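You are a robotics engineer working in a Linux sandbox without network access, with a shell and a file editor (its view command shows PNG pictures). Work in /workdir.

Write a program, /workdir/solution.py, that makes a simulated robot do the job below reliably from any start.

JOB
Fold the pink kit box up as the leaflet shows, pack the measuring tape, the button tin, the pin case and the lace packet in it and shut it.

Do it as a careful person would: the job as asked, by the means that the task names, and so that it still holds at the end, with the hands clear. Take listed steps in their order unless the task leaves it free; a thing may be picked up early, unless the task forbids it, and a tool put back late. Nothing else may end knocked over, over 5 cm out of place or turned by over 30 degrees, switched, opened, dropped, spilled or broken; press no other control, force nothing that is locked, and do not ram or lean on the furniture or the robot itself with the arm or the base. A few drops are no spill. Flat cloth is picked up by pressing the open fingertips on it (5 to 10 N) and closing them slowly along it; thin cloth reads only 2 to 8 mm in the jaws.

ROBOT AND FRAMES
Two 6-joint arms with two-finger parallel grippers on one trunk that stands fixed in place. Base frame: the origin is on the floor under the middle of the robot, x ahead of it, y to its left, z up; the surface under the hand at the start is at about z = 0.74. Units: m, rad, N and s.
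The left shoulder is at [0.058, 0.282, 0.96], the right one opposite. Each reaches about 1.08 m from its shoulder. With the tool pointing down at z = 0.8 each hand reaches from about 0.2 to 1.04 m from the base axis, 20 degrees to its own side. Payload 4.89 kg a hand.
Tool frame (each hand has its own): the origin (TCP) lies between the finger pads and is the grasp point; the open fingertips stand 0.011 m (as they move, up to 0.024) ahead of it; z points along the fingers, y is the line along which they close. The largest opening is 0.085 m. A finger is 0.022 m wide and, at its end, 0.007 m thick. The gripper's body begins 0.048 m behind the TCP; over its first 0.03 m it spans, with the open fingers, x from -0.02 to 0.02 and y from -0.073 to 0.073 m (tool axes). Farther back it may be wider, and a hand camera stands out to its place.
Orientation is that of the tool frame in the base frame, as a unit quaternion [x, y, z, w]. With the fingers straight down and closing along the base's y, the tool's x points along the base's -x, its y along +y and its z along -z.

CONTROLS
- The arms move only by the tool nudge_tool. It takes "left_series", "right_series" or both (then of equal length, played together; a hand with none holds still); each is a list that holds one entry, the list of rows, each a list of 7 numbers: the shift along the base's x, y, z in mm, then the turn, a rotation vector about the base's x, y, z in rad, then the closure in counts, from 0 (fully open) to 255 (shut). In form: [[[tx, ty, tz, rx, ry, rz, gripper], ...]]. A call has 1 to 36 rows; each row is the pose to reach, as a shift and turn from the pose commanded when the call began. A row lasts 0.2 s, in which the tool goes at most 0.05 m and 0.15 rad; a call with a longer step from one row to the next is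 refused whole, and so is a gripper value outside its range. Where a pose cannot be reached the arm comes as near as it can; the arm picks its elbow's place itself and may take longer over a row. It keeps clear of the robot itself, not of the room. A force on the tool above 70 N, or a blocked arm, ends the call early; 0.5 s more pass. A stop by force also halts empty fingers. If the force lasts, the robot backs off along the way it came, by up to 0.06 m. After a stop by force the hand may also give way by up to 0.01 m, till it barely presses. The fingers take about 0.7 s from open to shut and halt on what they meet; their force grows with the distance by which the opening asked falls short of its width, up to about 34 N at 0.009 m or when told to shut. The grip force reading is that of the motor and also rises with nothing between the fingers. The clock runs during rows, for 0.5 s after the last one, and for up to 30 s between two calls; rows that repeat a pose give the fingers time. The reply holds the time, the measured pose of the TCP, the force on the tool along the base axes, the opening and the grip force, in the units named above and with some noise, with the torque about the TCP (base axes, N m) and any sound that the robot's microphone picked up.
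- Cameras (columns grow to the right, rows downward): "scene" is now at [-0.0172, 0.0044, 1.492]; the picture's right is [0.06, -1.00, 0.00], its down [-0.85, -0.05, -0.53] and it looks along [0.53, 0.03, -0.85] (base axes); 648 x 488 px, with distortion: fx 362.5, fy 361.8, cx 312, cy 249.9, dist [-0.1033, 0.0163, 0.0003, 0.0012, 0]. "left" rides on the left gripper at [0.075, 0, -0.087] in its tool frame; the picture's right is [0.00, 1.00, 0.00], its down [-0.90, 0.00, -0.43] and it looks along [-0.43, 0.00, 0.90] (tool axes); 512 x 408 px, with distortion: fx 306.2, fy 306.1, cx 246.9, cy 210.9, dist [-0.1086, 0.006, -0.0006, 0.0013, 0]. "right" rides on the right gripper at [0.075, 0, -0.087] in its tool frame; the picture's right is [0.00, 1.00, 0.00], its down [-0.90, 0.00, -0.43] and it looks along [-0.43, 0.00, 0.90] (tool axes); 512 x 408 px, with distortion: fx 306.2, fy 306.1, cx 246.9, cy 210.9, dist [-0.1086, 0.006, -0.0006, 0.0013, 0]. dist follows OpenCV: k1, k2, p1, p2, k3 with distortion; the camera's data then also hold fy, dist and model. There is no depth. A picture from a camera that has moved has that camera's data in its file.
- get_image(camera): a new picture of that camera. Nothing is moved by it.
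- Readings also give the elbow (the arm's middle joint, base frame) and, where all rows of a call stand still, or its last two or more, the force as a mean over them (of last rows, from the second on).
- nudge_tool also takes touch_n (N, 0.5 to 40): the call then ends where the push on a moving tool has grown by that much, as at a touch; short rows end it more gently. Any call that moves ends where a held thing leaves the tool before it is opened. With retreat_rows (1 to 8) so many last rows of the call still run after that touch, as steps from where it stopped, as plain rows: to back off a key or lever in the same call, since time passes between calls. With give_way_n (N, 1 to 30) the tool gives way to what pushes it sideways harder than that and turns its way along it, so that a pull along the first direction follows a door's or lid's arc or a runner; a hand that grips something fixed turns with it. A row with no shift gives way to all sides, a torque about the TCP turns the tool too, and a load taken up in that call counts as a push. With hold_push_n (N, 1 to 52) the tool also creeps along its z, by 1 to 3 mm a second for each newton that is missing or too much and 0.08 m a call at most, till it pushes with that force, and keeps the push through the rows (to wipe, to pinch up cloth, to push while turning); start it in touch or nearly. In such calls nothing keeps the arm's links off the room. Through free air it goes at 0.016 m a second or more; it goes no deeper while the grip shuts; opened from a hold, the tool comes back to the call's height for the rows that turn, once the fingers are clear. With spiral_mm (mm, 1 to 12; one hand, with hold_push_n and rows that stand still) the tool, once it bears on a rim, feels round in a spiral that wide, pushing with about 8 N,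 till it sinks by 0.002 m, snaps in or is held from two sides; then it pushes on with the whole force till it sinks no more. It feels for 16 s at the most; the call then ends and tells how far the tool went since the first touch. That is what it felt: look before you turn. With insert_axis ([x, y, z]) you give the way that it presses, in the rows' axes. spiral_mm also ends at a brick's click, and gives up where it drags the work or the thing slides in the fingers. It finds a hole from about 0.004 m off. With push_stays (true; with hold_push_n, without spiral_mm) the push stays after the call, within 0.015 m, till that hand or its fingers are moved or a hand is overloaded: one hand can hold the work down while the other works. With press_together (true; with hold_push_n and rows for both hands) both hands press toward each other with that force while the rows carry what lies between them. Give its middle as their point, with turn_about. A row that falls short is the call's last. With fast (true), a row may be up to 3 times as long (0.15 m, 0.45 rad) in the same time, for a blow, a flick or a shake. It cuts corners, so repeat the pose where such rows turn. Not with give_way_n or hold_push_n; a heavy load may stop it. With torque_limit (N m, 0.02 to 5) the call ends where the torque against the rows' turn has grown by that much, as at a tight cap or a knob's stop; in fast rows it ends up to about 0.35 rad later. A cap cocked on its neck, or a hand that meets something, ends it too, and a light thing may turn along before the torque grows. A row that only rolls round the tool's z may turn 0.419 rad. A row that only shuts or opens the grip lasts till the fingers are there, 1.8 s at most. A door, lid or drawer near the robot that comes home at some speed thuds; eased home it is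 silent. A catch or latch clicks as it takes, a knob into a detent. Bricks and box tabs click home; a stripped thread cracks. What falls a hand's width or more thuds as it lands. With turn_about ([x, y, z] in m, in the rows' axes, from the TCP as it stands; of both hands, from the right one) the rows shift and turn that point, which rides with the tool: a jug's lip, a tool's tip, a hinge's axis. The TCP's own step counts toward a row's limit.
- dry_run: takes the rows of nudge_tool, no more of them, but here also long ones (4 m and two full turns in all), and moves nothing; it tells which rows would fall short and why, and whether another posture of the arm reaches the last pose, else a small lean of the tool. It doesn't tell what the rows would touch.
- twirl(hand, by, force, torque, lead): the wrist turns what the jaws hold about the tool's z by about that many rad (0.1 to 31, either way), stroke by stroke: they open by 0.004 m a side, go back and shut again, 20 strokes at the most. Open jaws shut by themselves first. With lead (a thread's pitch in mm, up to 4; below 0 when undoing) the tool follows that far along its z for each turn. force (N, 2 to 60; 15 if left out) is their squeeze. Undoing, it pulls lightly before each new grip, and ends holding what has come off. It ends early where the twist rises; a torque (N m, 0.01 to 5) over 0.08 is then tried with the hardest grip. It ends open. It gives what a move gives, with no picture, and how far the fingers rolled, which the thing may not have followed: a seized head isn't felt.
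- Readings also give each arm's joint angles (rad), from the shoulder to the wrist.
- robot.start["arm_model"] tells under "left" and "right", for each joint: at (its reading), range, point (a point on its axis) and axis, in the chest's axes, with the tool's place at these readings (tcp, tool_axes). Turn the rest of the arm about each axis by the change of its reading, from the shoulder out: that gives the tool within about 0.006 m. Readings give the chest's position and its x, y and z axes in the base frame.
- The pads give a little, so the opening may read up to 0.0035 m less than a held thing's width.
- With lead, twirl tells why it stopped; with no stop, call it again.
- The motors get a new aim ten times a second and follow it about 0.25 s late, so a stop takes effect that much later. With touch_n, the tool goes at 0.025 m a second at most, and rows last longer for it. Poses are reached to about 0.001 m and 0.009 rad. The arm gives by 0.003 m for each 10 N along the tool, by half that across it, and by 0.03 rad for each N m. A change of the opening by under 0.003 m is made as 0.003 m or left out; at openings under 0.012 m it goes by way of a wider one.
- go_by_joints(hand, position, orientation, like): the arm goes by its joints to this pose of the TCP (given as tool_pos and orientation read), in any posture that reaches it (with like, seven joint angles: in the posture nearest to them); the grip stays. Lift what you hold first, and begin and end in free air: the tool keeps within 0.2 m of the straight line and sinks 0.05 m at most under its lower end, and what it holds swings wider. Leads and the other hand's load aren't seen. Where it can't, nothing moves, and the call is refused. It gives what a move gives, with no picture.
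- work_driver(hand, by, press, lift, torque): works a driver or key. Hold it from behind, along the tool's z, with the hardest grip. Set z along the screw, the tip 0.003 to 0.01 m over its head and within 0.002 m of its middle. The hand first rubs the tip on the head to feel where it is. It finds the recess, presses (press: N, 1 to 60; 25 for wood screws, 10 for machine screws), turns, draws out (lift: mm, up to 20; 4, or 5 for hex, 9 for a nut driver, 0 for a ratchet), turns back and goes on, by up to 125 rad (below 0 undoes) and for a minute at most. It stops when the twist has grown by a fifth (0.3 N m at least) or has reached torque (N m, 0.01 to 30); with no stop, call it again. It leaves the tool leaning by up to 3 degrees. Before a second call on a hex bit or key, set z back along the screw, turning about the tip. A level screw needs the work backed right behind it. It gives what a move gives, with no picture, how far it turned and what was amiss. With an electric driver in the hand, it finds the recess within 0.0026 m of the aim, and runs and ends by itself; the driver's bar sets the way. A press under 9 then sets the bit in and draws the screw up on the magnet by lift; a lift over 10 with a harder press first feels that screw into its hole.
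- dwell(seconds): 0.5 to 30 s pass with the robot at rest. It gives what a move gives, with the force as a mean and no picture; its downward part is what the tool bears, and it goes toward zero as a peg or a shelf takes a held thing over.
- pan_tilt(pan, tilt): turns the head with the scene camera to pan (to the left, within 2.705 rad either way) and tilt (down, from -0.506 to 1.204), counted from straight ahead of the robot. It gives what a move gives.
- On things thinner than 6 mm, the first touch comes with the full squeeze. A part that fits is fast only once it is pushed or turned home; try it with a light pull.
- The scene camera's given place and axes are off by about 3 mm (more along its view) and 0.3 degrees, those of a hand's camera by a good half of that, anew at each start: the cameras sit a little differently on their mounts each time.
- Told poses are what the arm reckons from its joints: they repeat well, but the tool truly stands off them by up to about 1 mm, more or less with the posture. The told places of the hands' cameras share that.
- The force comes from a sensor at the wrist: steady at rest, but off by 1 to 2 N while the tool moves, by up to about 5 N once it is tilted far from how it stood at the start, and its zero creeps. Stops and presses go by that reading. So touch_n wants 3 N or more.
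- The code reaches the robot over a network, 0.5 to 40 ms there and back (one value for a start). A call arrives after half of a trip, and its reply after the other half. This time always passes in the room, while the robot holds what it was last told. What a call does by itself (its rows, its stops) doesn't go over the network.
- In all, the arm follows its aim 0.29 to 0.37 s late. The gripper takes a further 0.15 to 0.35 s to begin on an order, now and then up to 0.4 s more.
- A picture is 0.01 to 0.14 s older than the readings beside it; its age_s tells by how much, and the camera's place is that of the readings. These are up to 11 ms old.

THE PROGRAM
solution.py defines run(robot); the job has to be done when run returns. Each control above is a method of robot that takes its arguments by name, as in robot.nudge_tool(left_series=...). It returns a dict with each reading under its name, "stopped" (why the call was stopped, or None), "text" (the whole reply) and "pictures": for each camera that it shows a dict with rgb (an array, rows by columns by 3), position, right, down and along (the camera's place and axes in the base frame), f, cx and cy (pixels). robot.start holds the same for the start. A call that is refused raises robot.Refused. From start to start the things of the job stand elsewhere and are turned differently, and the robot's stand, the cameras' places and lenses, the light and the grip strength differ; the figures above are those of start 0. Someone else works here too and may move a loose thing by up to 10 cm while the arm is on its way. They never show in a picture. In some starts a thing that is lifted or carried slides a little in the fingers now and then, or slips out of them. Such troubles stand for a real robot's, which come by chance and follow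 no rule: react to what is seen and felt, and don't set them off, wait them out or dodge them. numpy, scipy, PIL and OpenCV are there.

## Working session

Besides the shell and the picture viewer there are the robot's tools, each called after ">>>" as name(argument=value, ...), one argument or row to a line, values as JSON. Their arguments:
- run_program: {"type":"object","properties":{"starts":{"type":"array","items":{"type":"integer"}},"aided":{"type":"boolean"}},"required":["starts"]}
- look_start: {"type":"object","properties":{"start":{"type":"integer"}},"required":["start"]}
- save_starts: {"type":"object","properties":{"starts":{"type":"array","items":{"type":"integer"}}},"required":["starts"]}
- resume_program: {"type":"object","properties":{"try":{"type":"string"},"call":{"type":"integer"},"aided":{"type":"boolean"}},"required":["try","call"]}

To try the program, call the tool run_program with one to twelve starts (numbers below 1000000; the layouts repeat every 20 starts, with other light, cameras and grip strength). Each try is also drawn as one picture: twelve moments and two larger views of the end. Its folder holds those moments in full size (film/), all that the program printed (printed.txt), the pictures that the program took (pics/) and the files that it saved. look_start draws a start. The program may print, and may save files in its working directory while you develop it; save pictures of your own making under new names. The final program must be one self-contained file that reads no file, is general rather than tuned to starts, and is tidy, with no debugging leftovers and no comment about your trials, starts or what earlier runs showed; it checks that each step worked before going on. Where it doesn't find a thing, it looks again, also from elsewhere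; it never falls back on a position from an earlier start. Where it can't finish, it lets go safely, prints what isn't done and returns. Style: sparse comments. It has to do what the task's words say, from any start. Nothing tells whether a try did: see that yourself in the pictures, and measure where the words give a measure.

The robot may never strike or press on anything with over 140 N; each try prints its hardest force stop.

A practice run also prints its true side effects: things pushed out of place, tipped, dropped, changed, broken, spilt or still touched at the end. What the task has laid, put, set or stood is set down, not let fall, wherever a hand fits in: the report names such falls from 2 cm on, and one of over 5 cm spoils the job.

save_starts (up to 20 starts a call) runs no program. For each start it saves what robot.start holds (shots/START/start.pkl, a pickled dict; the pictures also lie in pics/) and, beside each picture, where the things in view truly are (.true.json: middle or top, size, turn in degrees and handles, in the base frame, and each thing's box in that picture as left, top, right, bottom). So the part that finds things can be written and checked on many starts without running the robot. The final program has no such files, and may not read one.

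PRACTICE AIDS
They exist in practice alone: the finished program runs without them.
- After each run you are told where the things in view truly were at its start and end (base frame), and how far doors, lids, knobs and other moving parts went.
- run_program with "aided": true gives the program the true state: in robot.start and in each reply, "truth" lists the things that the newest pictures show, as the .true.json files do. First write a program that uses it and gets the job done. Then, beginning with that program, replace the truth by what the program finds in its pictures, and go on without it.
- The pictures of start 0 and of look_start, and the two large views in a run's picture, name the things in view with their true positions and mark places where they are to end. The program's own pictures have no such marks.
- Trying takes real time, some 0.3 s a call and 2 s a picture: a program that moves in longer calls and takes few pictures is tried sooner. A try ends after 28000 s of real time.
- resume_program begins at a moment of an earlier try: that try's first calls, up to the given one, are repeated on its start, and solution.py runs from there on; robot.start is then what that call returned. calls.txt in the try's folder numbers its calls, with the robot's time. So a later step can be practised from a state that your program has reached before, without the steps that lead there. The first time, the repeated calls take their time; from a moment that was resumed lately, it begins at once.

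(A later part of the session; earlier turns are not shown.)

>>> run_program(
  starts=[0,1,4,7,8,11,13,16],
  aided=true,
)

```text
start 0: the program ran to its end; ended at 497 s after 246 calls; force stops 0; side effects: none; picture: runs/048_start0/film.png
truly, at the start (base frame, m): pink kit box middle [0.457, 0.212, 0.741], turned 5.0 degrees; measuring tape middle [0.346, -0.138, 0.752], turned -74.0 degrees; pink kit box inside top [0.456, 0.214, 0.743], turned 5.0 degrees; button tin middle [0.424, -0.147, 0.754], turned -102.0 degrees; pin case middle [0.498, -0.147, 0.753], turned -90.0 degrees; lace packet middle [0.572, -0.154, 0.752], turned -97.0 degrees; pink kit box right side middle [0.572, 0.222, 0.741], turned to 0.0 degrees (shut 90.0, open 0.0); pink kit box right back ear middle [0.562, 0.327, 0.741], turned to 0.0 degrees (shut 90.0, open 0.0); box leaflet middle [0.796, 0.115, 0.873], turned -98.0 degrees; pink kit box right front ear middle [0.581, 0.115, 0.741], turned to -0.0 degrees (shut 90.0, open 0.0); pink kit box right lid wing middle [0.543, 0.43, 0.741], turned to 0.0 degrees (shut 90.0, open 0.0); folded yellow t-shirt middle [0.612, -0.445, 0.771], turned -89.0 degrees; pink kit box back wall middle [0.447, 0.317, 0.741], turned to -0.0 degrees (shut 90.0, open 0.0); notions tray middle [0.46, -0.146, 0.745], turned -94.0 degrees; folded yellow t-shirt middle [0.622, -0.441, 0.75], turned -91.0 degrees; pink kit box front wall middle [0.466, 0.107, 0.741], turned to -0.0 degrees (shut 90.0, open 0.0)
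truly, at the end (base frame, m): pink kit box middle [0.513, 0.184, 0.741], turned 0.0 degrees; pink kit box inside top [0.513, 0.186, 0.743], turned 0.0 degrees; notions tray middle [0.46, -0.146, 0.745], turned -94.0 degrees; pink kit box wall top middle [0.513, 0.106, 0.79], turned to 86.2 degrees (shut 90.0, open 0.0); pink kit box front wall middle [0.513, 0.102, 0.766], turned to 89.4 degrees (shut 90.0, open 0.0); pink kit box back wall middle [0.514, 0.267, 0.766], turned to 87.4 degrees (shut 90.0, open 0.0); pink kit box inner wall middle [0.513, 0.109, 0.766], turned to 92.9 degrees (shut 90.0, open 0.0); pink kit box lid flap middle [0.513, 0.114, 0.767], turned to 86.2 degrees (shut 90.0, open 0.0); pink kit box left front ear middle [0.45, 0.106, 0.766], turned to 89.6 degrees (shut 90.0, open 0.0); pink kit box left back ear middle [0.449, 0.263, 0.766], turned to 89.4 degrees (shut 90.0, open 0.0); thumb nut middle [0.59, 0.667, 0.75], turned -90.0 degrees; crank grip middle [0.648, 0.675, 0.762], turned -90.0 degrees; thumb nut middle [0.557, 0.713, 0.75], turned -90.0 degrees; pink kit box lid middle [0.513, 0.191, 0.788], turned to 93.5 degrees (shut 90.0, open 0.0); winding cone middle [0.708, 0.687, 0.786], turned -90.0 degrees; pink kit box left lid wing middle [0.427, 0.189, 0.77], turned to 93.5 degrees (shut 90.0, open 0.0)
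truly, parts that move: pink kit box right side turns from 90 (shut) to 0 (open) degrees: 0 at the start, 0 to 145.7 on the way, 89 at the end; pink kit box right back ear turns from 90 (shut) to 0 (open) degrees: 0 at the start, -26.5 to 155.8 on the way, 89.5 at the end; pink kit box right front ear turns from 90 (shut) to 0 (open) degrees: -0 at the start, -26.5 to 153.3 on the way, 89.6 at the end; pink kit box right lid wing turns from 90 (shut) to 0 (open) degrees: 0 at the start, 0 to 165.8 on the way, 95.6 at the end; pink kit box back wall turns from 90 (shut) to 0 (open) degrees: -0 at the start, -0.2 to 90.5 on the way, 87.4 at the end; pink kit box front wall turns from 90 (shut) to 0 (open) degrees: -0 at the start, -0 to 90.5 on the way, 89.4 at the end; pink kit box lid flap turns from 90 (shut) to 0 (open) degrees: 0 at the start, 0 to 116 on the way, 86.2 at the end; pink kit box lid turns from 90 (shut) to 0 (open) degrees: 0 at the start, -0.2 to 93.5 on the way, 93.5 at the end
front wall: not right yet
The box is folded, packed and shut.

start 1: the program ran to its end; ended at 499 s after 259 calls; force stops 0; side effects: none; picture: runs/048_start1/film.png
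truly, at the start (base frame, m): pink kit box middle [0.393, 0.154, 0.741], turned 17.0 degrees; measuring tape middle [0.358, -0.151, 0.752], turned -69.0 degrees; pink kit box inside top [0.393, 0.156, 0.743], turned 17.0 degrees; button tin middle [0.437, -0.153, 0.754], turned -97.0 degrees; pin case middle [0.511, -0.146, 0.753], turned -85.0 degrees; lace packet middle [0.585, -0.147, 0.752], turned -92.0 degrees; box leaflet middle [0.697, 0.197, 0.873], turned -75.0 degrees; folded yellow t-shirt middle [0.612, -0.445, 0.771], turned -89.0 degrees; folded yellow t-shirt middle [0.622, -0.441, 0.75], turned -91.0 degrees; pink kit box right side middle [0.504, 0.188, 0.741], turned to 0.0 degrees (shut 90.0, open 0.0); pink kit box right back ear middle [0.473, 0.289, 0.741], turned to 0.0 degrees (shut 90.0, open 0.0); notions tray middle [0.473, -0.149, 0.745], turned -89.0 degrees; pink kit box right front ear middle [0.536, 0.085, 0.741], turned to -0.0 degrees (shut 90.0, open 0.0); pink kit box right lid wing middle [0.432, 0.385, 0.741], turned to 0.0 degrees (shut 90.0, open 0.0); yellow t-shirt middle [0.895, -0.447, 0.78], its own corners (two of the hem, then the upper outer ends) [[0.879, -0.493, 0.749], [0.883, -0.428, 0.749], [0.878, -0.361, 0.749], [0.936, -0.508, 0.749]], the middle of its top edge [0.888, -0.406, 0.782], 19% lying open; finishing basket middle [0.893, -0.445, 0.777], turned -90.0 degrees
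truly, at the end (base frame, m): pink kit box middle [0.433, 0.095, 0.741], turned 0.0 degrees; pink kit box inside top [0.433, 0.096, 0.743], turned 0.0 degrees; notions tray middle [0.473, -0.149, 0.745], turned -89.0 degrees; pink kit box wall top middle [0.433, 0.016, 0.79], turned to 88.4 degrees (shut 90.0, open 0.0); pink kit box back wall middle [0.433, 0.177, 0.766], turned to 87.5 degrees (shut 90.0, open 0.0); pink kit box front wall middle [0.433, 0.013, 0.766], turned to 89.4 degrees (shut 90.0, open 0.0); pink kit box inner wall middle [0.433, 0.02, 0.766], turned to 90.8 degrees (shut 90.0, open 0.0); pink kit box lid flap middle [0.433, 0.025, 0.765], turned to 85.4 degrees (shut 90.0, open 0.0); pink kit box left front ear middle [0.371, 0.016, 0.766], turned to 89.6 degrees (shut 90.0, open 0.0); pink kit box left back ear middle [0.368, 0.173, 0.766], turned to 89.4 degrees (shut 90.0, open 0.0); box leaflet middle [0.697, 0.197, 0.873], turned -75.0 degrees; pink kit box lid middle [0.433, 0.102, 0.787], turned to 94.3 degrees (shut 90.0, open 0.0); folded yellow t-shirt middle [0.612, -0.445, 0.771], turned -89.0 degrees; pink kit box right lid wing middle [0.519, 0.099, 0.769], turned to 94.6 degrees (shut 90.0, open 0.0); pink kit box right side middle [0.525, 0.095, 0.766], turned to 89.6 degrees (shut 90.0, open 0.0); folded yellow t-shirt middle [0.622, -0.441, 0.75], turned -91.0 degrees
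truly, parts that move: pink kit box right side turns from 90 (shut) to 0 (open) degrees: 0 at the start, 0 to 146.6 on the way, 89.6 at the end; pink kit box right back ear turns from 90 (shut) to 0 (open) degrees: 0 at the start, -27.9 to 155.5 on the way, 89.4 at the end; pink kit box right front ear turns from 90 (shut) to 0 (open) degrees: -0 at the start, -27.9 to 155.1 on the way, 89.6 at the end; pink kit box right lid wing turns from 90 (shut) to 0 (open) degrees: 0 at the start, 0 to 165.4 on the way, 94.6 at the end; pink kit box lid flap turns from 90 (shut) to 0 (open) degrees: 0 at the start, 0 to 118.5 on the way, 85.4 at the end; pink kit box lid turns from 90 (shut) to 0 (open) degrees: -0 at the start, -0.2 to 94.3 on the way, 94.3 at the end; pink kit box back wall turns from 90 (shut) to 0 (open) degrees: -0 at the start, -0.2 to 90.5 on the way, 87.5 at the end; pink kit box front wall turns from 90 (shut) to 0 (open) degrees: -0 at the start, -0 to 90.5 on the way, 89.4 at the end
The box is folded, packed and shut.

start 4: the program ran to its end; ended at 496 s after 255 calls; force stops 0; side effects: none; picture: runs/048_start4/film.png
truly, at the start (base frame, m): pink kit box middle [0.455, 0.122, 0.741], turned 0.0 degrees; measuring tape middle [0.573, -0.25, 0.752], turned 100.0 degrees; pink kit box inside top [0.455, 0.124, 0.743], turned 0.0 degrees; button tin middle [0.496, -0.233, 0.754], turned 72.0 degrees; pin case middle [0.422, -0.225, 0.753], turned 84.0 degrees; lace packet middle [0.35, -0.211, 0.752], turned 77.0 degrees; box leaflet middle [0.699, 0.117, 0.873], turned -91.0 degrees; pink kit box right back ear middle [0.57, 0.228, 0.741], turned to 0.0 degrees (shut 90.0, open 0.0); folded yellow t-shirt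 middle [0.562, -0.495, 0.771], turned -89.0 degrees; pink kit box right side middle [0.571, 0.122, 0.741], turned to 0.0 degrees (shut 90.0, open 0.0); folded yellow t-shirt middle [0.572, -0.491, 0.75], turned -91.0 degrees; pink kit box right lid wing middle [0.56, 0.332, 0.741], turned to 0.0 degrees (shut 90.0, open 0.0); pink kit box back wall middle [0.455, 0.228, 0.741], turned to -0.0 degrees (shut 90.0, open 0.0); pink kit box right front ear middle [0.571, 0.015, 0.741], turned to -0.0 degrees (shut 90.0, open 0.0); pink kit box lid middle [0.454, 0.328, 0.741], turned to 0.0 degrees (shut 90.0, open 0.0); yellow t-shirt middle [0.845, -0.497, 0.78], its own corners (two of the hem, then the upper outer ends) [[0.829, -0.543, 0.749], [0.833, -0.478, 0.749], [0.828, -0.411, 0.749], [0.886, -0.558, 0.749]], the middle of its top edge [0.838, -0.456, 0.782], 19% lying open
truly, at the end (base frame, m): pink kit box middle [0.467, 0.039, 0.741], turned -1.0 degrees; pink kit box inside top [0.467, 0.04, 0.743], turned -1.0 degrees; notions tray middle [0.46, -0.23, 0.745], turned 80.0 degrees; pink kit box wall top middle [0.465, -0.04, 0.79], turned to 89.0 degrees (shut 90.0, open 0.0); pink kit box back wall middle [0.468, 0.121, 0.766], turned to 87.4 degrees (shut 90.0, open 0.0); pink kit box front wall middle [0.465, -0.043, 0.766], turned to 89.4 degrees (shut 90.0, open 0.0); pink kit box inner wall middle [0.465, -0.036, 0.766], turned to 90.2 degrees (shut 90.0, open 0.0); pink kit box lid flap middle [0.465, -0.031, 0.767], turned to 86.1 degrees (shut 90.0, open 0.0); pink kit box left back ear middle [0.403, 0.118, 0.766], turned to 89.4 degrees (shut 90.0, open 0.0); pink kit box left front ear middle [0.403, -0.039, 0.766], turned to 89.6 degrees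 (shut 90.0, open 0.0); folded yellow t-shirt middle [0.562, -0.495, 0.771], turned -89.0 degrees; pink kit box lid middle [0.467, 0.046, 0.788], turned to 93.6 degrees (shut 90.0, open 0.0); box leaflet middle [0.699, 0.117, 0.873], turned -91.0 degrees; folded yellow t-shirt middle [0.572, -0.491, 0.75], turned -91.0 degrees; pink kit box left lid wing middle [0.381, 0.045, 0.77], turned to 94.6 degrees (shut 90.0, open 0.0); pink kit box right lid wing middle [0.552, 0.042, 0.77], turned to 94.1 degrees (shut 90.0, open 0.0)
truly, parts that move: pink kit box right back ear turns from 90 (shut) to 0 (open) degrees: 0 at the start, -27.9 to 157.1 on the way, 89.4 at the end; pink kit box right side turns from 90 (shut) to 0 (open) degrees: 0 at the start, 0 to 146.6 on the way, 89.7 at the end; pink kit box right lid wing turns from 90 (shut) to 0 (open) degrees: 0 at the start, 0 to 164.8 on the way, 94.1 at the end; pink kit box back wall turns from 90 (shut) to 0 (open) degrees: -0 at the start, -0.2 to 90.5 on the way, 87.4 at the end; pink kit box right front ear turns from 90 (shut) to 0 (open) degrees: -0 at the start, -27.9 to 155.5 on the way, 89.6 at the end; pink kit box lid turns from 90 (shut) to 0 (open) degrees: 0 at the start, -0.2 to 93.6 on the way, 93.6 at the end; pink kit box lid flap turns from 90 (shut) to 0 (open) degrees: 0 at the start, 0 to 118.2 on the way, 86.1 at the end; pink kit box left lid wing turns from 90 (shut) to 0 (open) degrees: 0 at the start, 0 to 165.8 on the way, 94.6 at the end
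The box is folded, packed and shut.

start 7: the program ran to its end; ended at 461 s after 237 calls; force stops 0; side effects: none; picture: runs/048_start7/film.png
truly, at the start (base frame, m): pink kit box middle [0.467, 0.174, 0.741], turned -18.0 degrees; measuring tape middle [0.682, -0.144, 0.752], turned 116.0 degrees; pink kit box inside top [0.467, 0.176, 0.743], turned -18.0 degrees; button tin middle [0.603, -0.149, 0.754], turned 88.0 degrees; pin case middle [0.53, -0.161, 0.753], turned 100.0 degrees; lace packet middle [0.456, -0.166, 0.752], turned 93.0 degrees; box leaflet middle [0.758, 0.194, 0.873], turned -100.0 degrees; pink kit box right back ear middle [0.609, 0.238, 0.741], turned to 0.0 degrees (shut 90.0, open 0.0); pink kit box back wall middle [0.499, 0.275, 0.741], turned to -0.0 degrees (shut 90.0, open 0.0); pink kit box right lid wing middle [0.632, 0.34, 0.741], turned to 0.0 degrees (shut 90.0, open 0.0); pink kit box right side middle [0.577, 0.138, 0.741], turned to 0.0 degrees (shut 90.0, open 0.0); pink kit box lid middle [0.531, 0.37, 0.741], turned to 0.0 degrees (shut 90.0, open 0.0); notions tray middle [0.568, -0.155, 0.745], turned 96.0 degrees; pink kit box left back ear middle [0.389, 0.31, 0.741], turned to 0.0 degrees (shut 90.0, open 0.0); pink kit box lid flap middle [0.56, 0.461, 0.741], turned to 0.0 degrees (shut 90.0, open 0.0); pink kit box left lid wing middle [0.431, 0.406, 0.741], turned to 0.0 degrees (shut 90.0, open 0.0)
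truly, at the end (base frame, m): pink kit box middle [0.459, 0.173, 0.741], turned -12.0 degrees; pink kit box inside top [0.459, 0.175, 0.743], turned -12.0 degrees; notions tray middle [0.568, -0.155, 0.745], turned 96.0 degrees; pink kit box wall top middle [0.442, 0.096, 0.79], turned to 89.6 degrees (shut 90.0, open 0.0); pink kit box left back ear middle [0.412, 0.263, 0.765], turned to 89.4 degrees (shut 90.0, open 0.0); pink kit box back wall middle [0.476, 0.254, 0.766], turned to 87.4 degrees (shut 90.0, open 0.0); pink kit box front wall middle [0.442, 0.093, 0.766], turned to 89.4 degrees (shut 90.0, open 0.0); pink kit box inner wall middle [0.443, 0.1, 0.766], turned to 89.6 degrees (shut 90.0, open 0.0); pink kit box lid flap middle [0.444, 0.104, 0.767], turned to 86.2 degrees (shut 90.0, open 0.0); thumb nut middle [0.59, 0.667, 0.75], turned -90.0 degrees; pink kit box lid middle [0.46, 0.18, 0.788], turned to 93.4 degrees (shut 90.0, open 0.0); thumb nut middle [0.557, 0.713, 0.75], turned -90.0 degrees; pink kit box left lid wing middle [0.376, 0.195, 0.77], turned to 94.2 degrees (shut 90.0, open 0.0); crank grip middle [0.648, 0.675, 0.762], turned -90.0 degrees; pink kit box right side middle [0.548, 0.154, 0.766], turned to 89.7 degrees (shut 90.0, open 0.0); pink kit box right lid wing middle [0.543, 0.159, 0.77], turned to 94.1 degrees (shut 90.0, open 0.0)
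truly, parts that move: pink kit box right back ear turns from 90 (shut) to 0 (open) degrees: 0 at the start, -27.9 to 156.4 on the way, 89.4 at the end; pink kit box back wall turns from 90 (shut) to 0 (open) degrees: -0 at the start, -0.2 to 90.5 on the way, 87.4 at the end; pink kit box right lid wing turns from 90 (shut) to 0 (open) degrees: 0 at the start, 0 to 164.7 on the way, 94.1 at the end; pink kit box right side turns from 90 (shut) to 0 (open) degrees: 0 at the start, 0 to 146.5 on the way, 89.7 at the end; pink kit box lid turns from 90 (shut) to 0 (open) degrees: 0 at the start, -0.2 to 93.4 on the way, 93.4 at the end; pink kit box left back ear turns from 90 (shut) to 0 (open) degrees: 0 at the start, -37.7 to 156.9 on the way, 89.4 at the end; pink kit box lid flap turns from 90 (shut) to 0 (open) degrees: 0 at the start, 0 to 115.7 on the way, 86.2 at the end; pink kit box left lid wing turns from 90 (shut) to 0 (open) degrees: 0 at the start, 0 to 164.8 on the way, 94.2 at the end
The box is folded, packed and shut.

start 8: the program ran to its end; ended at 542 s after 269 calls; force stops 0; side effects: none; picture: runs/048_start8/film.png
truly, at the start (base frame, m): pink kit box middle [0.33, 0.087, 0.741], turned 9.0 degrees; measuring tape middle [0.295, -0.192, 0.752], turned -72.0 degrees; pink kit box inside top [0.329, 0.089, 0.743], turned 9.0 degrees; button tin middle [0.374, -0.198, 0.754], turned -100.0 degrees; pin case middle [0.448, -0.196, 0.753], turned -88.0 degrees; lace packet middle [0.522, -0.201, 0.752], turned -95.0 degrees; box leaflet middle [0.739, 0.104, 0.873], turned -106.0 degrees; pink kit box right side middle [0.444, 0.104, 0.741], turned to 0.0 degrees (shut 90.0, open 0.0); pink kit box right back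 ear middle [0.428, 0.208, 0.741], turned to 0.0 degrees (shut 90.0, open 0.0); pink kit box right front ear middle [0.46, -0.002, 0.741], turned to -0.0 degrees (shut 90.0, open 0.0); folded yellow t-shirt middle [0.562, -0.495, 0.771], turned -89.0 degrees; folded yellow t-shirt middle [0.572, -0.491, 0.75], turned -91.0 degrees; pink kit box right lid wing middle [0.403, 0.31, 0.741], turned to 0.0 degrees (shut 90.0, open 0.0); pink kit box back wall middle [0.314, 0.192, 0.741], turned to -0.0 degrees (shut 90.0, open 0.0); pink kit box front wall middle [0.345, -0.018, 0.741], turned to -0.0 degrees (shut 90.0, open 0.0); yellow t-shirt middle [0.845, -0.497, 0.78], its own corners (two of the hem, then the upper outer ends) [[0.829, -0.543, 0.749], [0.833, -0.478, 0.749], [0.828, -0.411, 0.749], [0.886, -0.558, 0.749]], the middle of its top edge [0.838, -0.456, 0.782], 19% lying open
truly, at the end (base frame, m): pink kit box middle [0.456, 0.105, 0.741], turned -12.0 degrees; pink kit box inside top [0.456, 0.107, 0.743], turned -12.0 degrees; notions tray middle [0.41, -0.196, 0.745], turned -92.0 degrees; pink kit box wall top middle [0.439, 0.028, 0.79], turned to 84.6 degrees (shut 90.0, open 0.0); pink kit box left back ear middle [0.41, 0.196, 0.766], turned to 89.5 degrees (shut 90.0, open 0.0); pink kit box back wall middle [0.474, 0.186, 0.766], turned to 87.4 degrees (shut 90.0, open 0.0); pink kit box front wall middle [0.438, 0.025, 0.766], turned to 89.4 degrees (shut 90.0, open 0.0); pink kit box inner wall middle [0.44, 0.032, 0.767], turned to 94.5 degrees (shut 90.0, open 0.0); pink kit box lid flap middle [0.441, 0.036, 0.77], turned to 86.9 degrees (shut 90.0, open 0.0); pink kit box left front ear middle [0.378, 0.042, 0.766], turned to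 89.6 degrees (shut 90.0, open 0.0); thumb nut middle [0.54, 0.617, 0.75], turned -90.0 degrees; pink kit box lid middle [0.457, 0.112, 0.789], turned to 92.7 degrees (shut 90.0, open 0.0); crank grip middle [0.598, 0.625, 0.762], turned -90.0 degrees; pink kit box left lid wing middle [0.373, 0.128, 0.771], turned to 93.5 degrees (shut 90.0, open 0.0); pink kit box right lid wing middle [0.541, 0.09, 0.771], turned to 93.9 degrees (shut 90.0, open 0.0); pink kit box right side middle [0.546, 0.085, 0.766], turned to 89.2 degrees (shut 90.0, open 0.0)
truly, parts that move: pink kit box right side turns from 90 (shut) to 0 (open) degrees: 0 at the start, 0 to 147 on the way, 89.2 at the end; pink kit box right back ear turns from 90 (shut) to 0 (open) degrees: 0 at the start, -28.6 to 157.6 on the way, 89.5 at the end; pink kit box right front ear turns from 90 (shut) to 0 (open) degrees: -0 at the start, -28.7 to 154 on the way, 89.6 at the end; pink kit box right lid wing turns from 90 (shut) to 0 (open) degrees: 0 at the start, 0 to 164.7 on the way, 93.9 at the end; pink kit box back wall turns from 90 (shut) to 0 (open) degrees: -0 at the start, -0.2 to 90.5 on the way, 87.4 at the end; pink kit box front wall turns from 90 (shut) to 0 (open) degrees: -0 at the start, -0 to 90.5 on the way, 89.4 at the end; pink kit box lid flap turns from 90 (shut) to 0 (open) degrees: 0 at the start, 0 to 117.5 on the way, 86.9 at the end; pink kit box lid turns from 90 (shut) to 0 (open) degrees: 0 at the start, -0.2 to 92.7 on the way, 92.7 at the end
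front wall: not right yet
measuring tape: the measuring tape isn't between the fingers
measuring tape: out of reach
The box is folded, packed and shut.

start 11: the program ran to its end; ended at 460 s after 221 calls; force stops 0; side effects: none; picture: runs/048_start11/film.png
truly, at the start (base frame, m): pink kit box middle [0.468, 0.151, 0.741], turned 32.0 degrees; measuring tape middle [0.442, -0.328, 0.752], turned 19.0 degrees; pink kit box inside top [0.467, 0.152, 0.743], turned 32.0 degrees; button tin middle [0.447, -0.249, 0.754], turned -9.0 degrees; pin case middle [0.444, -0.175, 0.753], turned 3.0 degrees; lace packet middle [0.448, -0.101, 0.752], turned -4.0 degrees; pink kit box right front ear middle [0.623, 0.12, 0.741], turned to -0.0 degrees (shut 90.0, open 0.0); box leaflet middle [0.779, 0.222, 0.873], turned -80.0 degrees; pink kit box right side middle [0.567, 0.212, 0.741], turned to 0.0 degrees (shut 90.0, open 0.0); pink kit box front wall middle [0.524, 0.061, 0.741], turned to -0.0 degrees (shut 90.0, open 0.0); pink kit box wall top middle [0.538, 0.038, 0.741], turned to -0.0 degrees (shut 90.0, open 0.0); pink kit box inner wall middle [0.552, 0.015, 0.741], turned to -0.0 degrees (shut 90.0, open 0.0); pink kit box right back ear middle [0.511, 0.301, 0.741], turned to 0.0 degrees (shut 90.0, open 0.0); folded yellow t-shirt middle [0.662, -0.444, 0.771], turned -89.0 degrees; pink kit box back wall middle [0.413, 0.241, 0.741], turned to -0.0 degrees (shut 90.0, open 0.0); pink kit box left front ear middle [0.426, -0.001, 0.741], turned to -0.0 degrees (shut 90.0, open 0.0)
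truly, at the end (base frame, m): pink kit box middle [0.513, 0.126, 0.741], turned 7.0 degrees; measuring tape middle [0.442, -0.328, 0.752], turned 19.0 degrees; pink kit box inside top [0.513, 0.128, 0.743], turned 7.0 degrees; button tin middle [0.447, -0.249, 0.754], turned -9.0 degrees; pin case middle [0.444, -0.175, 0.753], turned 3.0 degrees; lace packet middle [0.493, 0.069, 0.778], turned 102.0 degrees; pink kit box lid flap middle [0.479, 0.39, 0.846], turned to 58.5 degrees (shut 90.0, open 0.0); pink kit box right lid wing middle [0.573, 0.325, 0.813], turned to 95.7 degrees (shut 90.0, open 0.0); pink kit box lid middle [0.488, 0.319, 0.795], turned to -1.0 degrees (shut 90.0, open 0.0); pink kit box left lid wing middle [0.404, 0.303, 0.813], turned to 94.8 degrees (shut 90.0, open 0.0); notions tray middle [0.445, -0.213, 0.745], turned -1.0 degrees; pink kit box wall top middle [0.524, 0.048, 0.79], turned to 85.5 degrees (shut 90.0, open 0.0); pink kit box back wall middle [0.5, 0.229, 0.752], turned to 25.8 degrees (shut 90.0, open 0.0); pink kit box front wall middle [0.524, 0.045, 0.766], turned to 89.4 degrees (shut 90.0, open 0.0); pink kit box right back ear middle [0.567, 0.214, 0.766], turned to 86.4 degrees (shut 90.0, open 0.0); pink kit box inner wall middle [0.523, 0.052, 0.766], turned to 93.6 degrees (shut 90.0, open 0.0)
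truly, parts that move: pink kit box right front ear turns from 90 (shut) to 0 (open) degrees: -0 at the start, -27.9 to 155.4 on the way, 89.6 at the end; pink kit box right side turns from 90 (shut) to 0 (open) degrees: 0 at the start, 0 to 146.5 on the way, 89 at the end; pink kit box front wall turns from 90 (shut) to 0 (open) degrees: -0 at the start, -0 to 90.6 on the way, 89.4 at the end; pink kit box wall top turns from 90 (shut) to 0 (open) degrees: -0 at the start, -0 to 97.4 on the way, 85.5 at the end; pink kit box inner wall turns from 90 (shut) to 0 (open) degrees: -0 at the start, -0 to 109.3 on the way, 93.6 at the end; pink kit box right back ear turns from 90 (shut) to 0 (open) degrees: 0 at the start, -27.9 to 155.9 on the way, 86.4 at the end; pink kit box back wall turns from 90 (shut) to 0 (open) degrees: -0 at the start, -0.2 to 80.2 on the way, 25.8 at the end; pink kit box left front ear turns from 90 (shut) to 0 (open) degrees: -0 at the start, -28.1 to 153.8 on the way, 89.6 at the end
front wall: not right yet
lace packet: stopped in row 22 (right hand): the held thing left the tool; the commanded pose is now the measured one
lace packet: the lace packet isn't between the fingers
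lace packet: the lace packet isn't between the fingers
Stopped: the lace packet isn't to be seen. Not done: lace packet, pin case, button tin, measuring tape, shut lid.

start 13: the program ran to its end; ended at 520 s after 268 calls; force stops 0; side effects: none; picture: runs/048_start13/film.png
truly, at the start (base frame, m): pink kit box middle [0.393, 0.189, 0.741], turned -11.0 degrees; measuring tape middle [0.58, -0.141, 0.752], turned 118.0 degrees; pink kit box inside top [0.393, 0.191, 0.743], turned -11.0 degrees; button tin middle [0.501, -0.149, 0.754], turned 90.0 degrees; pin case middle [0.429, -0.164, 0.753], turned 102.0 degrees; lace packet middle [0.355, -0.173, 0.752], turned 95.0 degrees; box leaflet middle [0.673, 0.167, 0.873], turned -85.0 degrees; pink kit box right back ear middle [0.527, 0.27, 0.741], turned to 0.0 degrees (shut 90.0, open 0.0); pink kit box right lid wing middle [0.538, 0.374, 0.741], turned to 0.0 degrees (shut 90.0, open 0.0); pink kit box right side middle [0.506, 0.167, 0.741], turned to 0.0 degrees (shut 90.0, open 0.0); pink kit box back wall middle [0.414, 0.293, 0.741], turned to -0.0 degrees (shut 90.0, open 0.0); pink kit box lid middle [0.434, 0.392, 0.741], turned to 0.0 degrees (shut 90.0, open 0.0); notions tray middle [0.466, -0.157, 0.745], turned 98.0 degrees; pink kit box lid flap middle [0.453, 0.486, 0.741], turned to 0.0 degrees (shut 90.0, open 0.0); folded yellow t-shirt middle [0.562, -0.445, 0.771], turned -89.0 degrees; pink kit box right front ear middle [0.485, 0.061, 0.741], turned to -0.0 degrees (shut 90.0, open 0.0)
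truly, at the end (base frame, m): pink kit box middle [0.439, 0.089, 0.741], turned 0.0 degrees; pink kit box inside top [0.439, 0.091, 0.743], turned 0.0 degrees; notions tray middle [0.466, -0.157, 0.745], turned 98.0 degrees; pink kit box wall top middle [0.439, 0.01, 0.79], turned to 88.9 degrees (shut 90.0, open 0.0); pink kit box back wall middle [0.438, 0.172, 0.766], turned to 87.5 degrees (shut 90.0, open 0.0); pink kit box front wall middle [0.439, 0.007, 0.766], turned to 89.4 degrees (shut 90.0, open 0.0); pink kit box inner wall middle [0.439, 0.014, 0.766], turned to 90.2 degrees (shut 90.0, open 0.0); pink kit box lid flap middle [0.439, 0.019, 0.766], turned to 85.6 degrees (shut 90.0, open 0.0); pink kit box left back ear middle [0.374, 0.167, 0.766], turned to 89.4 degrees (shut 90.0, open 0.0); pink kit box left front ear middle [0.376, 0.01, 0.766], turned to 89.6 degrees (shut 90.0, open 0.0); box leaflet middle [0.673, 0.167, 0.873], turned -85.0 degrees; folded yellow t-shirt middle [0.562, -0.445, 0.771], turned -89.0 degrees; pink kit box lid middle [0.439, 0.096, 0.787], turned to 94.1 degrees (shut 90.0, open 0.0); folded yellow t-shirt middle [0.572, -0.441, 0.75], turned -91.0 degrees; pink kit box right lid wing middle [0.524, 0.094, 0.769], turned to 95.5 degrees (shut 90.0, open 0.0); pink kit box right side middle [0.53, 0.089, 0.766], turned to 89.5 degrees (shut 90.0, open 0.0)
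truly, parts that move: pink kit box right back ear turns from 90 (shut) to 0 (open) degrees: 0 at the start, -27.9 to 154.2 on the way, 89.4 at the end; pink kit box right lid wing turns from 90 (shut) to 0 (open) degrees: 0 at the start, 0 to 167 on the way, 95.5 at the end; pink kit box right side turns from 90 (shut) to 0 (open) degrees: 0 at the start, 0 to 146.7 on the way, 89.5 at the end; pink kit box back wall turns from 90 (shut) to 0 (open) degrees: -0 at the start, -0.2 to 90.5 on the way, 87.5 at the end; pink kit box lid turns from 90 (shut) to 0 (open) degrees: 0 at the start, -0.2 to 94.1 on the way, 94.1 at the end; pink kit box lid flap turns from 90 (shut) to 0 (open) degrees: 0 at the start, 0 to 119.2 on the way, 85.6 at the end; pink kit box right front ear turns from 90 (shut) to 0 (open) degrees: -0 at the start, -27.9 to 152.9 on the way, 89.6 at the end; pink kit box left lid wing turns from 90 (shut) to 0 (open) degrees: 0 at the start, 0 to 168.1 on the way, 96.1 at the end
The box is folded, packed and shut.

start 16: the program ran to its end; ended at 481 s after 243 calls; force stops 0; side effects: none; picture: runs/048_start16/film.png
truly, at the start (base frame, m): pink kit box middle [0.569, 0.108, 0.741], turned 37.0 degrees; measuring tape middle [0.713, -0.171, 0.752], turned 109.0 degrees; pink kit box inside top [0.568, 0.109, 0.743], turned 37.0 degrees; button tin middle [0.634, -0.166, 0.754], turned 81.0 degrees; pin case middle [0.56, -0.169, 0.753], turned 93.0 degrees; lace packet middle [0.486, -0.165, 0.752], turned 86.0 degrees; folded yellow t-shirt middle [0.712, -0.444, 0.771], turned -89.0 degrees; folded yellow t-shirt middle [0.722, -0.44, 0.75], turned -91.0 degrees; pink kit box right side middle [0.662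, 0.178, 0.741], turned to 0.0 degrees (shut 90.0, open 0.0); pink kit box right back ear middle [0.598, 0.262, 0.741], turned to 0.0 degrees (shut 90.0, open 0.0); pink kit box right front ear middle [0.726, 0.092, 0.741], turned to -0.0 degrees (shut 90.0, open 0.0); notions tray middle [0.598, -0.168, 0.745], turned 89.0 degrees; pink kit box back wall middle [0.506, 0.192, 0.741], turned to -0.0 degrees (shut 90.0, open 0.0); pink kit box right lid wing middle [0.527, 0.339, 0.741], turned to 0.0 degrees (shut 90.0, open 0.0); box leaflet middle [0.902, 0.043, 0.873], turned -86.0 degrees; pink kit box front wall middle [0.633, 0.024, 0.741], turned to -0.0 degrees (shut 90.0, open 0.0)
truly, at the end (base frame, m): pink kit box middle [0.577, 0.102, 0.741], turned 0.0 degrees; pink kit box inside top [0.577, 0.104, 0.743], turned 0.0 degrees; notions tray middle [0.598, -0.168, 0.745], turned 89.0 degrees; pink kit box wall top middle [0.577, 0.024, 0.79], turned to 85.9 degrees (shut 90.0, open 0.0); pink kit box back wall middle [0.576, 0.185, 0.766], turned to 87.4 degrees (shut 90.0, open 0.0); pink kit box front wall middle [0.577, 0.02, 0.766], turned to 89.4 degrees (shut 90.0, open 0.0); pink kit box inner wall middle [0.577, 0.028, 0.766], turned to 93.2 degrees (shut 90.0, open 0.0); pink kit box lid flap middle [0.577, 0.032, 0.768], turned to 86.5 degrees (shut 90.0, open 0.0); pink kit box left back ear middle [0.512, 0.18, 0.766], turned to 89.4 degrees (shut 90.0, open 0.0); pink kit box left front ear middle [0.515, 0.023, 0.766], turned to 89.6 degrees (shut 90.0, open 0.0); pink kit box lid middle [0.577, 0.109, 0.789], turned to 93.2 degrees (shut 90.0, open 0.0); folded yellow t-shirt middle [0.712, -0.444, 0.771], turned -89.0 degrees; pink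 kit box right lid wing middle [0.663, 0.107, 0.77], turned to 93.5 degrees (shut 90.0, open 0.0); pink kit box left lid wing middle [0.491, 0.106, 0.77], turned to 93.9 degrees (shut 90.0, open 0.0); folded yellow t-shirt middle [0.722, -0.44, 0.75], turned -91.0 degrees; pink kit box right side middle [0.669, 0.103, 0.766], turned to 89.3 degrees (shut 90.0, open 0.0)
truly, parts that move: pink kit box right side turns from 90 (shut) to 0 (open) degrees: 0 at the start, 0 to 146.4 on the way, 89.3 at the end; pink kit box right back ear turns from 90 (shut) to 0 (open) degrees: 0 at the start, -27.9 to 155.5 on the way, 89.4 at the end; pink kit box right front ear turns from 90 (shut) to 0 (open) degrees: -0 at the start, -27.9 to 153 on the way, 89.6 at the end; pink kit box back wall turns from 90 (shut) to 0 (open) degrees: -0 at the start, -0.2 to 90.5 on the way, 87.4 at the end; pink kit box right lid wing turns from 90 (shut) to 0 (open) degrees: 0 at the start, 0 to 163.6 on the way, 93.5 at the end; pink kit box front wall turns from 90 (shut) to 0 (open) degrees: -0 at the start, -0 to 90 on the way, 89.4 at the end; pink kit box lid turns from 90 (shut) to 0 (open) degrees: 0 at the start, -0.2 to 93.2 on the way, 93.2 at the end; pink kit box lid flap turns from 90 (shut) to 0 (open) degrees: 0 at the start, 0 to 115.6 on the way, 86.5 at the end
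front wall: not right yet
The box is folded, packed and shut.
```

```bash
cd /workdir; cat runs/048_start11/dev.txt | cut -c1-220; grep -n -A28 "== front wall" runs/048_start11/moves.txt | cut -c1-200
```

```text
12 22 see True 215 [468.3 150.   31.8] [ 0.3 -1.  -0.2]
12 22 see True 226 [468.5 150.7  31.8] [ 0.5 -0.3 -0.2]
12 22 == first side real 27
15 29 see True 198 [468.3 151.   31.9] [ 0.3 -0.  -0.1]
18 32 see True 210 [468.5 150.8  31.8] [ 0.5 -0.2 -0.2]
32 61 see True 221 [471.8 151.6  30.7] [-0.2 -0.4 -0.3] ns*=86/86
32 61 == second side real 84
46 89 see True 237 [470.3 149.9  31.7] [ 0.3 -0.1  0.7] fs*=85/86
46 89 == back ears real 124
54 112 see True 219 [470.8 150.2  31.5] [-0.2  0.2  0.5] nbe*=85/86 fbe*=85/87
54 112 == front ears real 159
57 119 see True 147 [470.2 150.7  31.6] [-0.8  0.7  0.6]
60 123 see True 183 [470.9 149.9  31.6] [-0.1 -0.1  0.6]
72 151 see True 156 [470.8 150.4  31.5] [-0.2  0.4  0.5] nfe*=85/84 ffe*=84/85
72 151 == front wall real 212
81 170 ! ['stopped in row 4 (right hand): the held thing left the tool; the commanded pose is now the measured one']
85 186 ! ['stopped in row 3 (right hand): the held thing left the tool; the commanded pose is now the measured one']
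89 193 see True 133 [473.3 148.1  31.2] [0.3 0.1 0.2] nfe=85/90 ffe=82/90 fw*=89/90 wt*=98/70 iw*=90/108
89 193 PRINT front wall: not right yet
96 219 ! ['heard: click, click']
98 223 see True 134 [473.9 147.6  31. ] [-0.1 -0.4  0. ] nfe=83/90 ffe=83/90 fw*=90/89 wt*=62/86 iw*=90/93
98 223 == far wing real 346
101 232 see True 101 [472.7 148.2  30.7] [-0.3 -0.8 -0.3]
104 235 see True 142 [473.7 149.   31. ] [ 0.7 -0.  -0. ]
116 261 see True 137 [474.3 149.5  31.2] [0.3 0.5 0.2] fwg*=97/96
116 261 == near wing real 413
119 269 see True 189 [474.  148.7  31.3] [ 1.  -0.3  0.3]
127 285 see True 194 [503.4 149.    0.4] [0.4 0.  0.4]
130 291 see True 114 [504.2 148.8   0.4] [ 1.2 -0.2  0.4]
133 295 see True 147 [504.  148.9   0.4] [ 1.  -0.1  0.4]
145 322 see True 156 [504.9 149.2  -0.3] [ 0.9 -0.8  0.7] nwg*=96/95
145 322 == flap real 510
148 330 see True 102 [505.5 148.7  -0.2] [ 1.5 -0.3 -0.2]
151 333 see True 127 [505.3 149.   -0.2] [ 1.3  0.  -0.2]
163 356 see True 127 [505.2 149.7  -0.3] [ 1.2  0.7 -0.3] f*=60/58
163 356 == raise lid real 557
166 364 see True 159 [504.3 148.9  -0.2] [ 0.3 -0.1 -0.2]
169 367 see True 151 [504.5 148.7  -0.2] [ 0.5 -0.3 -0.2]
177 383 see True 165 [504.9 146.5  -0.3] [-0.1 -3.5  0.7] bw*=27/28
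177 383 == lace packet real 615
180 388 item lace packet [ 452. -100.  -94.] 0.86 (array([   4.,    1., -180.]), 0.752, 0) box [ -51.6 -246.8]
184 398 ! ['stopped in row 22 (right hand): the held thing left the tool; the commanded pose is now the measured one']
184 398 PRINT lace packet: stopped in row 22 (right hand): the held thing left the tool; the commanded pose is now the measured one
187 404 see True 184 [504.7 149.3  -0.4] [-0.3 -0.7  0.6]
189 406 item lace packet None 0.00  box 
191 408 item lace packet [489. 102.  70.] 0.52 (array([  19.,    1., -109.]), 0.775, 48) box [-15.3 -47.4]
193 411 item lace packet [479.  93.   8.] 0.67 (array([   9.,   -8., -171.]), 0.775, 48) box [-25.3 -56.5]
196 415 PRINT lace packet: the lace packet isn't between the fingers
199 420 see True 191 [504.6 147.5  -0.2] [-0.4 -0.5 -0.2]
201 422 item lace packet [484.  91.  38.] 0.63 (array([  13.,   -3., -143.]), 0.777, 54) box [-20.4 -56.6]
204 429 PRINT lace packet: the lace packet isn't between the fingers
208 437 see True 199 [513.8 125.8   7.7] [ 0.8 -0.2  0.7]
210 442 item lace packet [486.  68. -70.] 0.56 (array([  -7.,   -1., -262.]), 0.778, 56) box [-35.3 -53.5]
212 445 item lace packet [510.  67.  58.] 0.63 (array([  17.,   -2., -134.]), 0.778, 56) box [-11.7 -57.7]
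214 450 item lace packet [479.  68. -46.] 0.59 (array([ -14.,   -1., -238.]), 0.778, 56) box [-42.3 -52.6]
216 453 item lace packet [511.  73. -86.] 0.65 (array([  18.,    4., -278.]), 0.778, 56) box [ -9.9 -51.9]
218 456 item lace packet None 0.45  box 
220 459 item lace packet [516.  68. -94.] 0.54 (array([  23.,   -1., -286.]), 0.778, 56) box [ -5.6 -57.5]
220 459 PRINT Stopped: the lace packet isn't to be seen. Not done: lace packet, pin case, button tin, measuring tape, shut lid.
74:72 151 == front wall real 212
75-73 154.7 feel_table r[  0.1 -96.1  18.5] F[ 0.1 -0.4  0.1] o40.3 fw=-0 wt=0 ffe=85 nfe=84 iw=0 bw=0 fbe=87 nbe=86 fs=86 ns=86
76-74 156.3 feel_table r[  0.8 -95.8   2.2] F[-0.9  0.6  4.7] o40.7 fw=-0 wt=0 ffe=85 nfe=84 iw=0 bw=0 fbe=86 nbe=86 fs=86 ns=86
77-75 157.7 lift_edge r[   0.9 -198.1    9.4] F[ 0.3  0.5 -0.4] o40.3 iw=0 wt=0 bw=0 fbe=86 nbe=86 fs=86 ns=86 fw=-0 ffe=85 nfe=84
78-76 158.6 lift_edge r[   1.5 -198.3    2.3] F[ 0.1 -0.3  0.1] o40.3 iw=0 wt=0 bw=0 fbe=86 nbe=86 fw=-0 fs=86 ns=86 ffe=85 nfe=84
79-77 159.6 lift_edge r[   0.8 -198.3    0.6] F[-0.   0.1 -0.3] o40.3 iw=0 wt=0 bw=0 fbe=86 nbe=86 fw=-0 fs=86 ns=86 ffe=85 nfe=84
80-78 161.4 lift_edge r[   1.7 -194.9    0.5] F[  0.6 -13.9   0.4] o40.3 iw=-0 wt=-0 bw=0 fbe=86 nbe=86 fw=0 fs=86 ns=86 ffe=85 nfe=84
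81-79 165.0 lift_edge r[   0.9 -164.9   59.5] F[-0.2 -7.   3.8] o40.7 iw=14 wt=15 bw=0 fbe=86 nbe=86 fw=29 fs=86 ns=86 ffe=85 nfe=84
82-80 168.2 front_wall r[  0.2 -93.3  86.3] F[-0.2 -1.4 -0.7] o0.0 iw=6 wt=8 bw=0 fw=85 fbe=86 nbe=86 fs=85 ns=85 ffe=89 nfe=89
83-81 170 ! ['stopped in row 4 (right hand): the held thing left the tool; the commanded pose is now the measured one']
84-81 169.9 front_wall r[  0.4 -80.9  85.6] F[-0.4 -2.1  1.2] o0.0 iw=8 wt=11 bw=0 fw=91 fbe=86 nbe=86 fs=85 ns=85 ffe=91 nfe=91
85-82 177.7 front_wall r[  0.1 -45.9  17.1] F[1.1 5.9 0. ] o0.0 iw=55 wt=97 fw=88 nfe=90 ffe=90 bw=0 fbe=86 nbe=86 fs=90 ns=90
86-83 178.9 front_wall r[ -0.5 -51.4  18.7] F[ 1.5 11.9 -1.2] o0.0 iw=62 wt=97 fw=89 nfe=90 ffe=90 bw=0 fbe=86 nbe=86 fs=90 ns=90
87-84 184.4 front_wall r[ -0.7 -65.8   9.3] F[-2.2 18.7  7.4] o0.0 iw=108 fw=90 wt=70 nfe=90 ffe=90 bw=0 nbe=85 fbe=86 ns=90 fs=90
88-85 186 ! ['stopped in row 3 (right hand): the held thing left the tool; the commanded pose is now the measured one']
89-85 185.8 front_wall r[ -0.3 -48.   56. ] F[-0.2 -0.8  0. ] o0.0 wt=70 iw=108 fw=90 bw=0 nbe=85 fbe=86 nfe=90 ffe=90 ns=90 fs=90
90-86 187.8 front_wall r[  0.1 -78.6  55.9] F[0.2 0.3 0.4] o0.0 wt=70 iw=108 fw=90 bw=0 ffe=90 nfe=90 nbe=85 fbe=86 ns=90 fs=90
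91-87 189.5 front_wall r[ -0.4 -78.4  51.8] F[-7.7  0.6 24.5] o0.0 wt=70 iw=108 fw=90 nfe=90 ffe=90 bw=0 nbe=85 fbe=86 ns=90 fs=90
92-88 193.2 look r[ 48.  -55.3 224.5] F[-0.4 -0.   0.1] o85.1 bw=0 nbe=85 fbe=86 ns=90 fs=90 iw=108 wt=70 fw=90 nfe=90 ffe=90
93-89 193 see True 133 [473.3 148.1  31.2] [0.3 0.1 0.2] nfe=85/90 ffe=82/90 fw*=89/90 wt*=98/70 iw*=90/108
94-89 193 PRINT front wall: not right yet
95-90 197.1 front_wall r[   0.  -167.2   61.7] F[0.1 0.3 0.4] o40.3 bw=0 nbe=85 fbe=86 wt=70 ns=90 fs=90 fw=90 iw=108 ffe=90 nfe=90
96-91 200.7 front_wall r[  0.1 -92.7  86.3] F[ 0.2 -0.5 -0.4] o0.0 wt=70 bw=0 iw=108 nbe=85 fbe=86 fw=90 ns=90 fs=90 ffe=90 nfe=90
97-92 208.5 front_wall r[  0.1 -39.6  22. ] F[-0.1 -0.   0.6] o0.0 iw=107 wt=70 fw=90 ffe=90 nfe=90 bw=0 nbe=85 fbe=86 ns=90 fs=90
98-93 210.3 front_wall r[  0.1 -56.4  18.5] F[0.1 0.5 0. ] o0.0 iw=107 wt=70 fw=90 ffe=90 nfe=90 bw=0 nbe=85 fbe=86 ns=90 fs=90
99-94 215.1 front_wall r[  0.  -63.8   6.2] F[ 1.4 24.4  0.1] o0.0 iw=109 fw=90 wt=71 ffe=90 nfe=90 bw=0 nbe=85 fbe=86 ns=90 fs=90
100-95 217.6 front_wall r[ -0.2 -77.8  55.7] F[-0.4  0.7  0.2] o0.0 wt=75 iw=104 fw=90 bw=0 ffe=90 nbe=85 nfe=90 fbe=86 ns=90 fs=89
101-96 219 ! ['heard: click, click']
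102-96 219.2 front_wall r[  0.2 -77.6  50.3] F[-5.1 -0.3 19.7] o0.0 wt=86 iw=93 fw=90 ffe=90 nfe=90 bw=0 nbe=85 fbe=86 ns=89 fs=89
```

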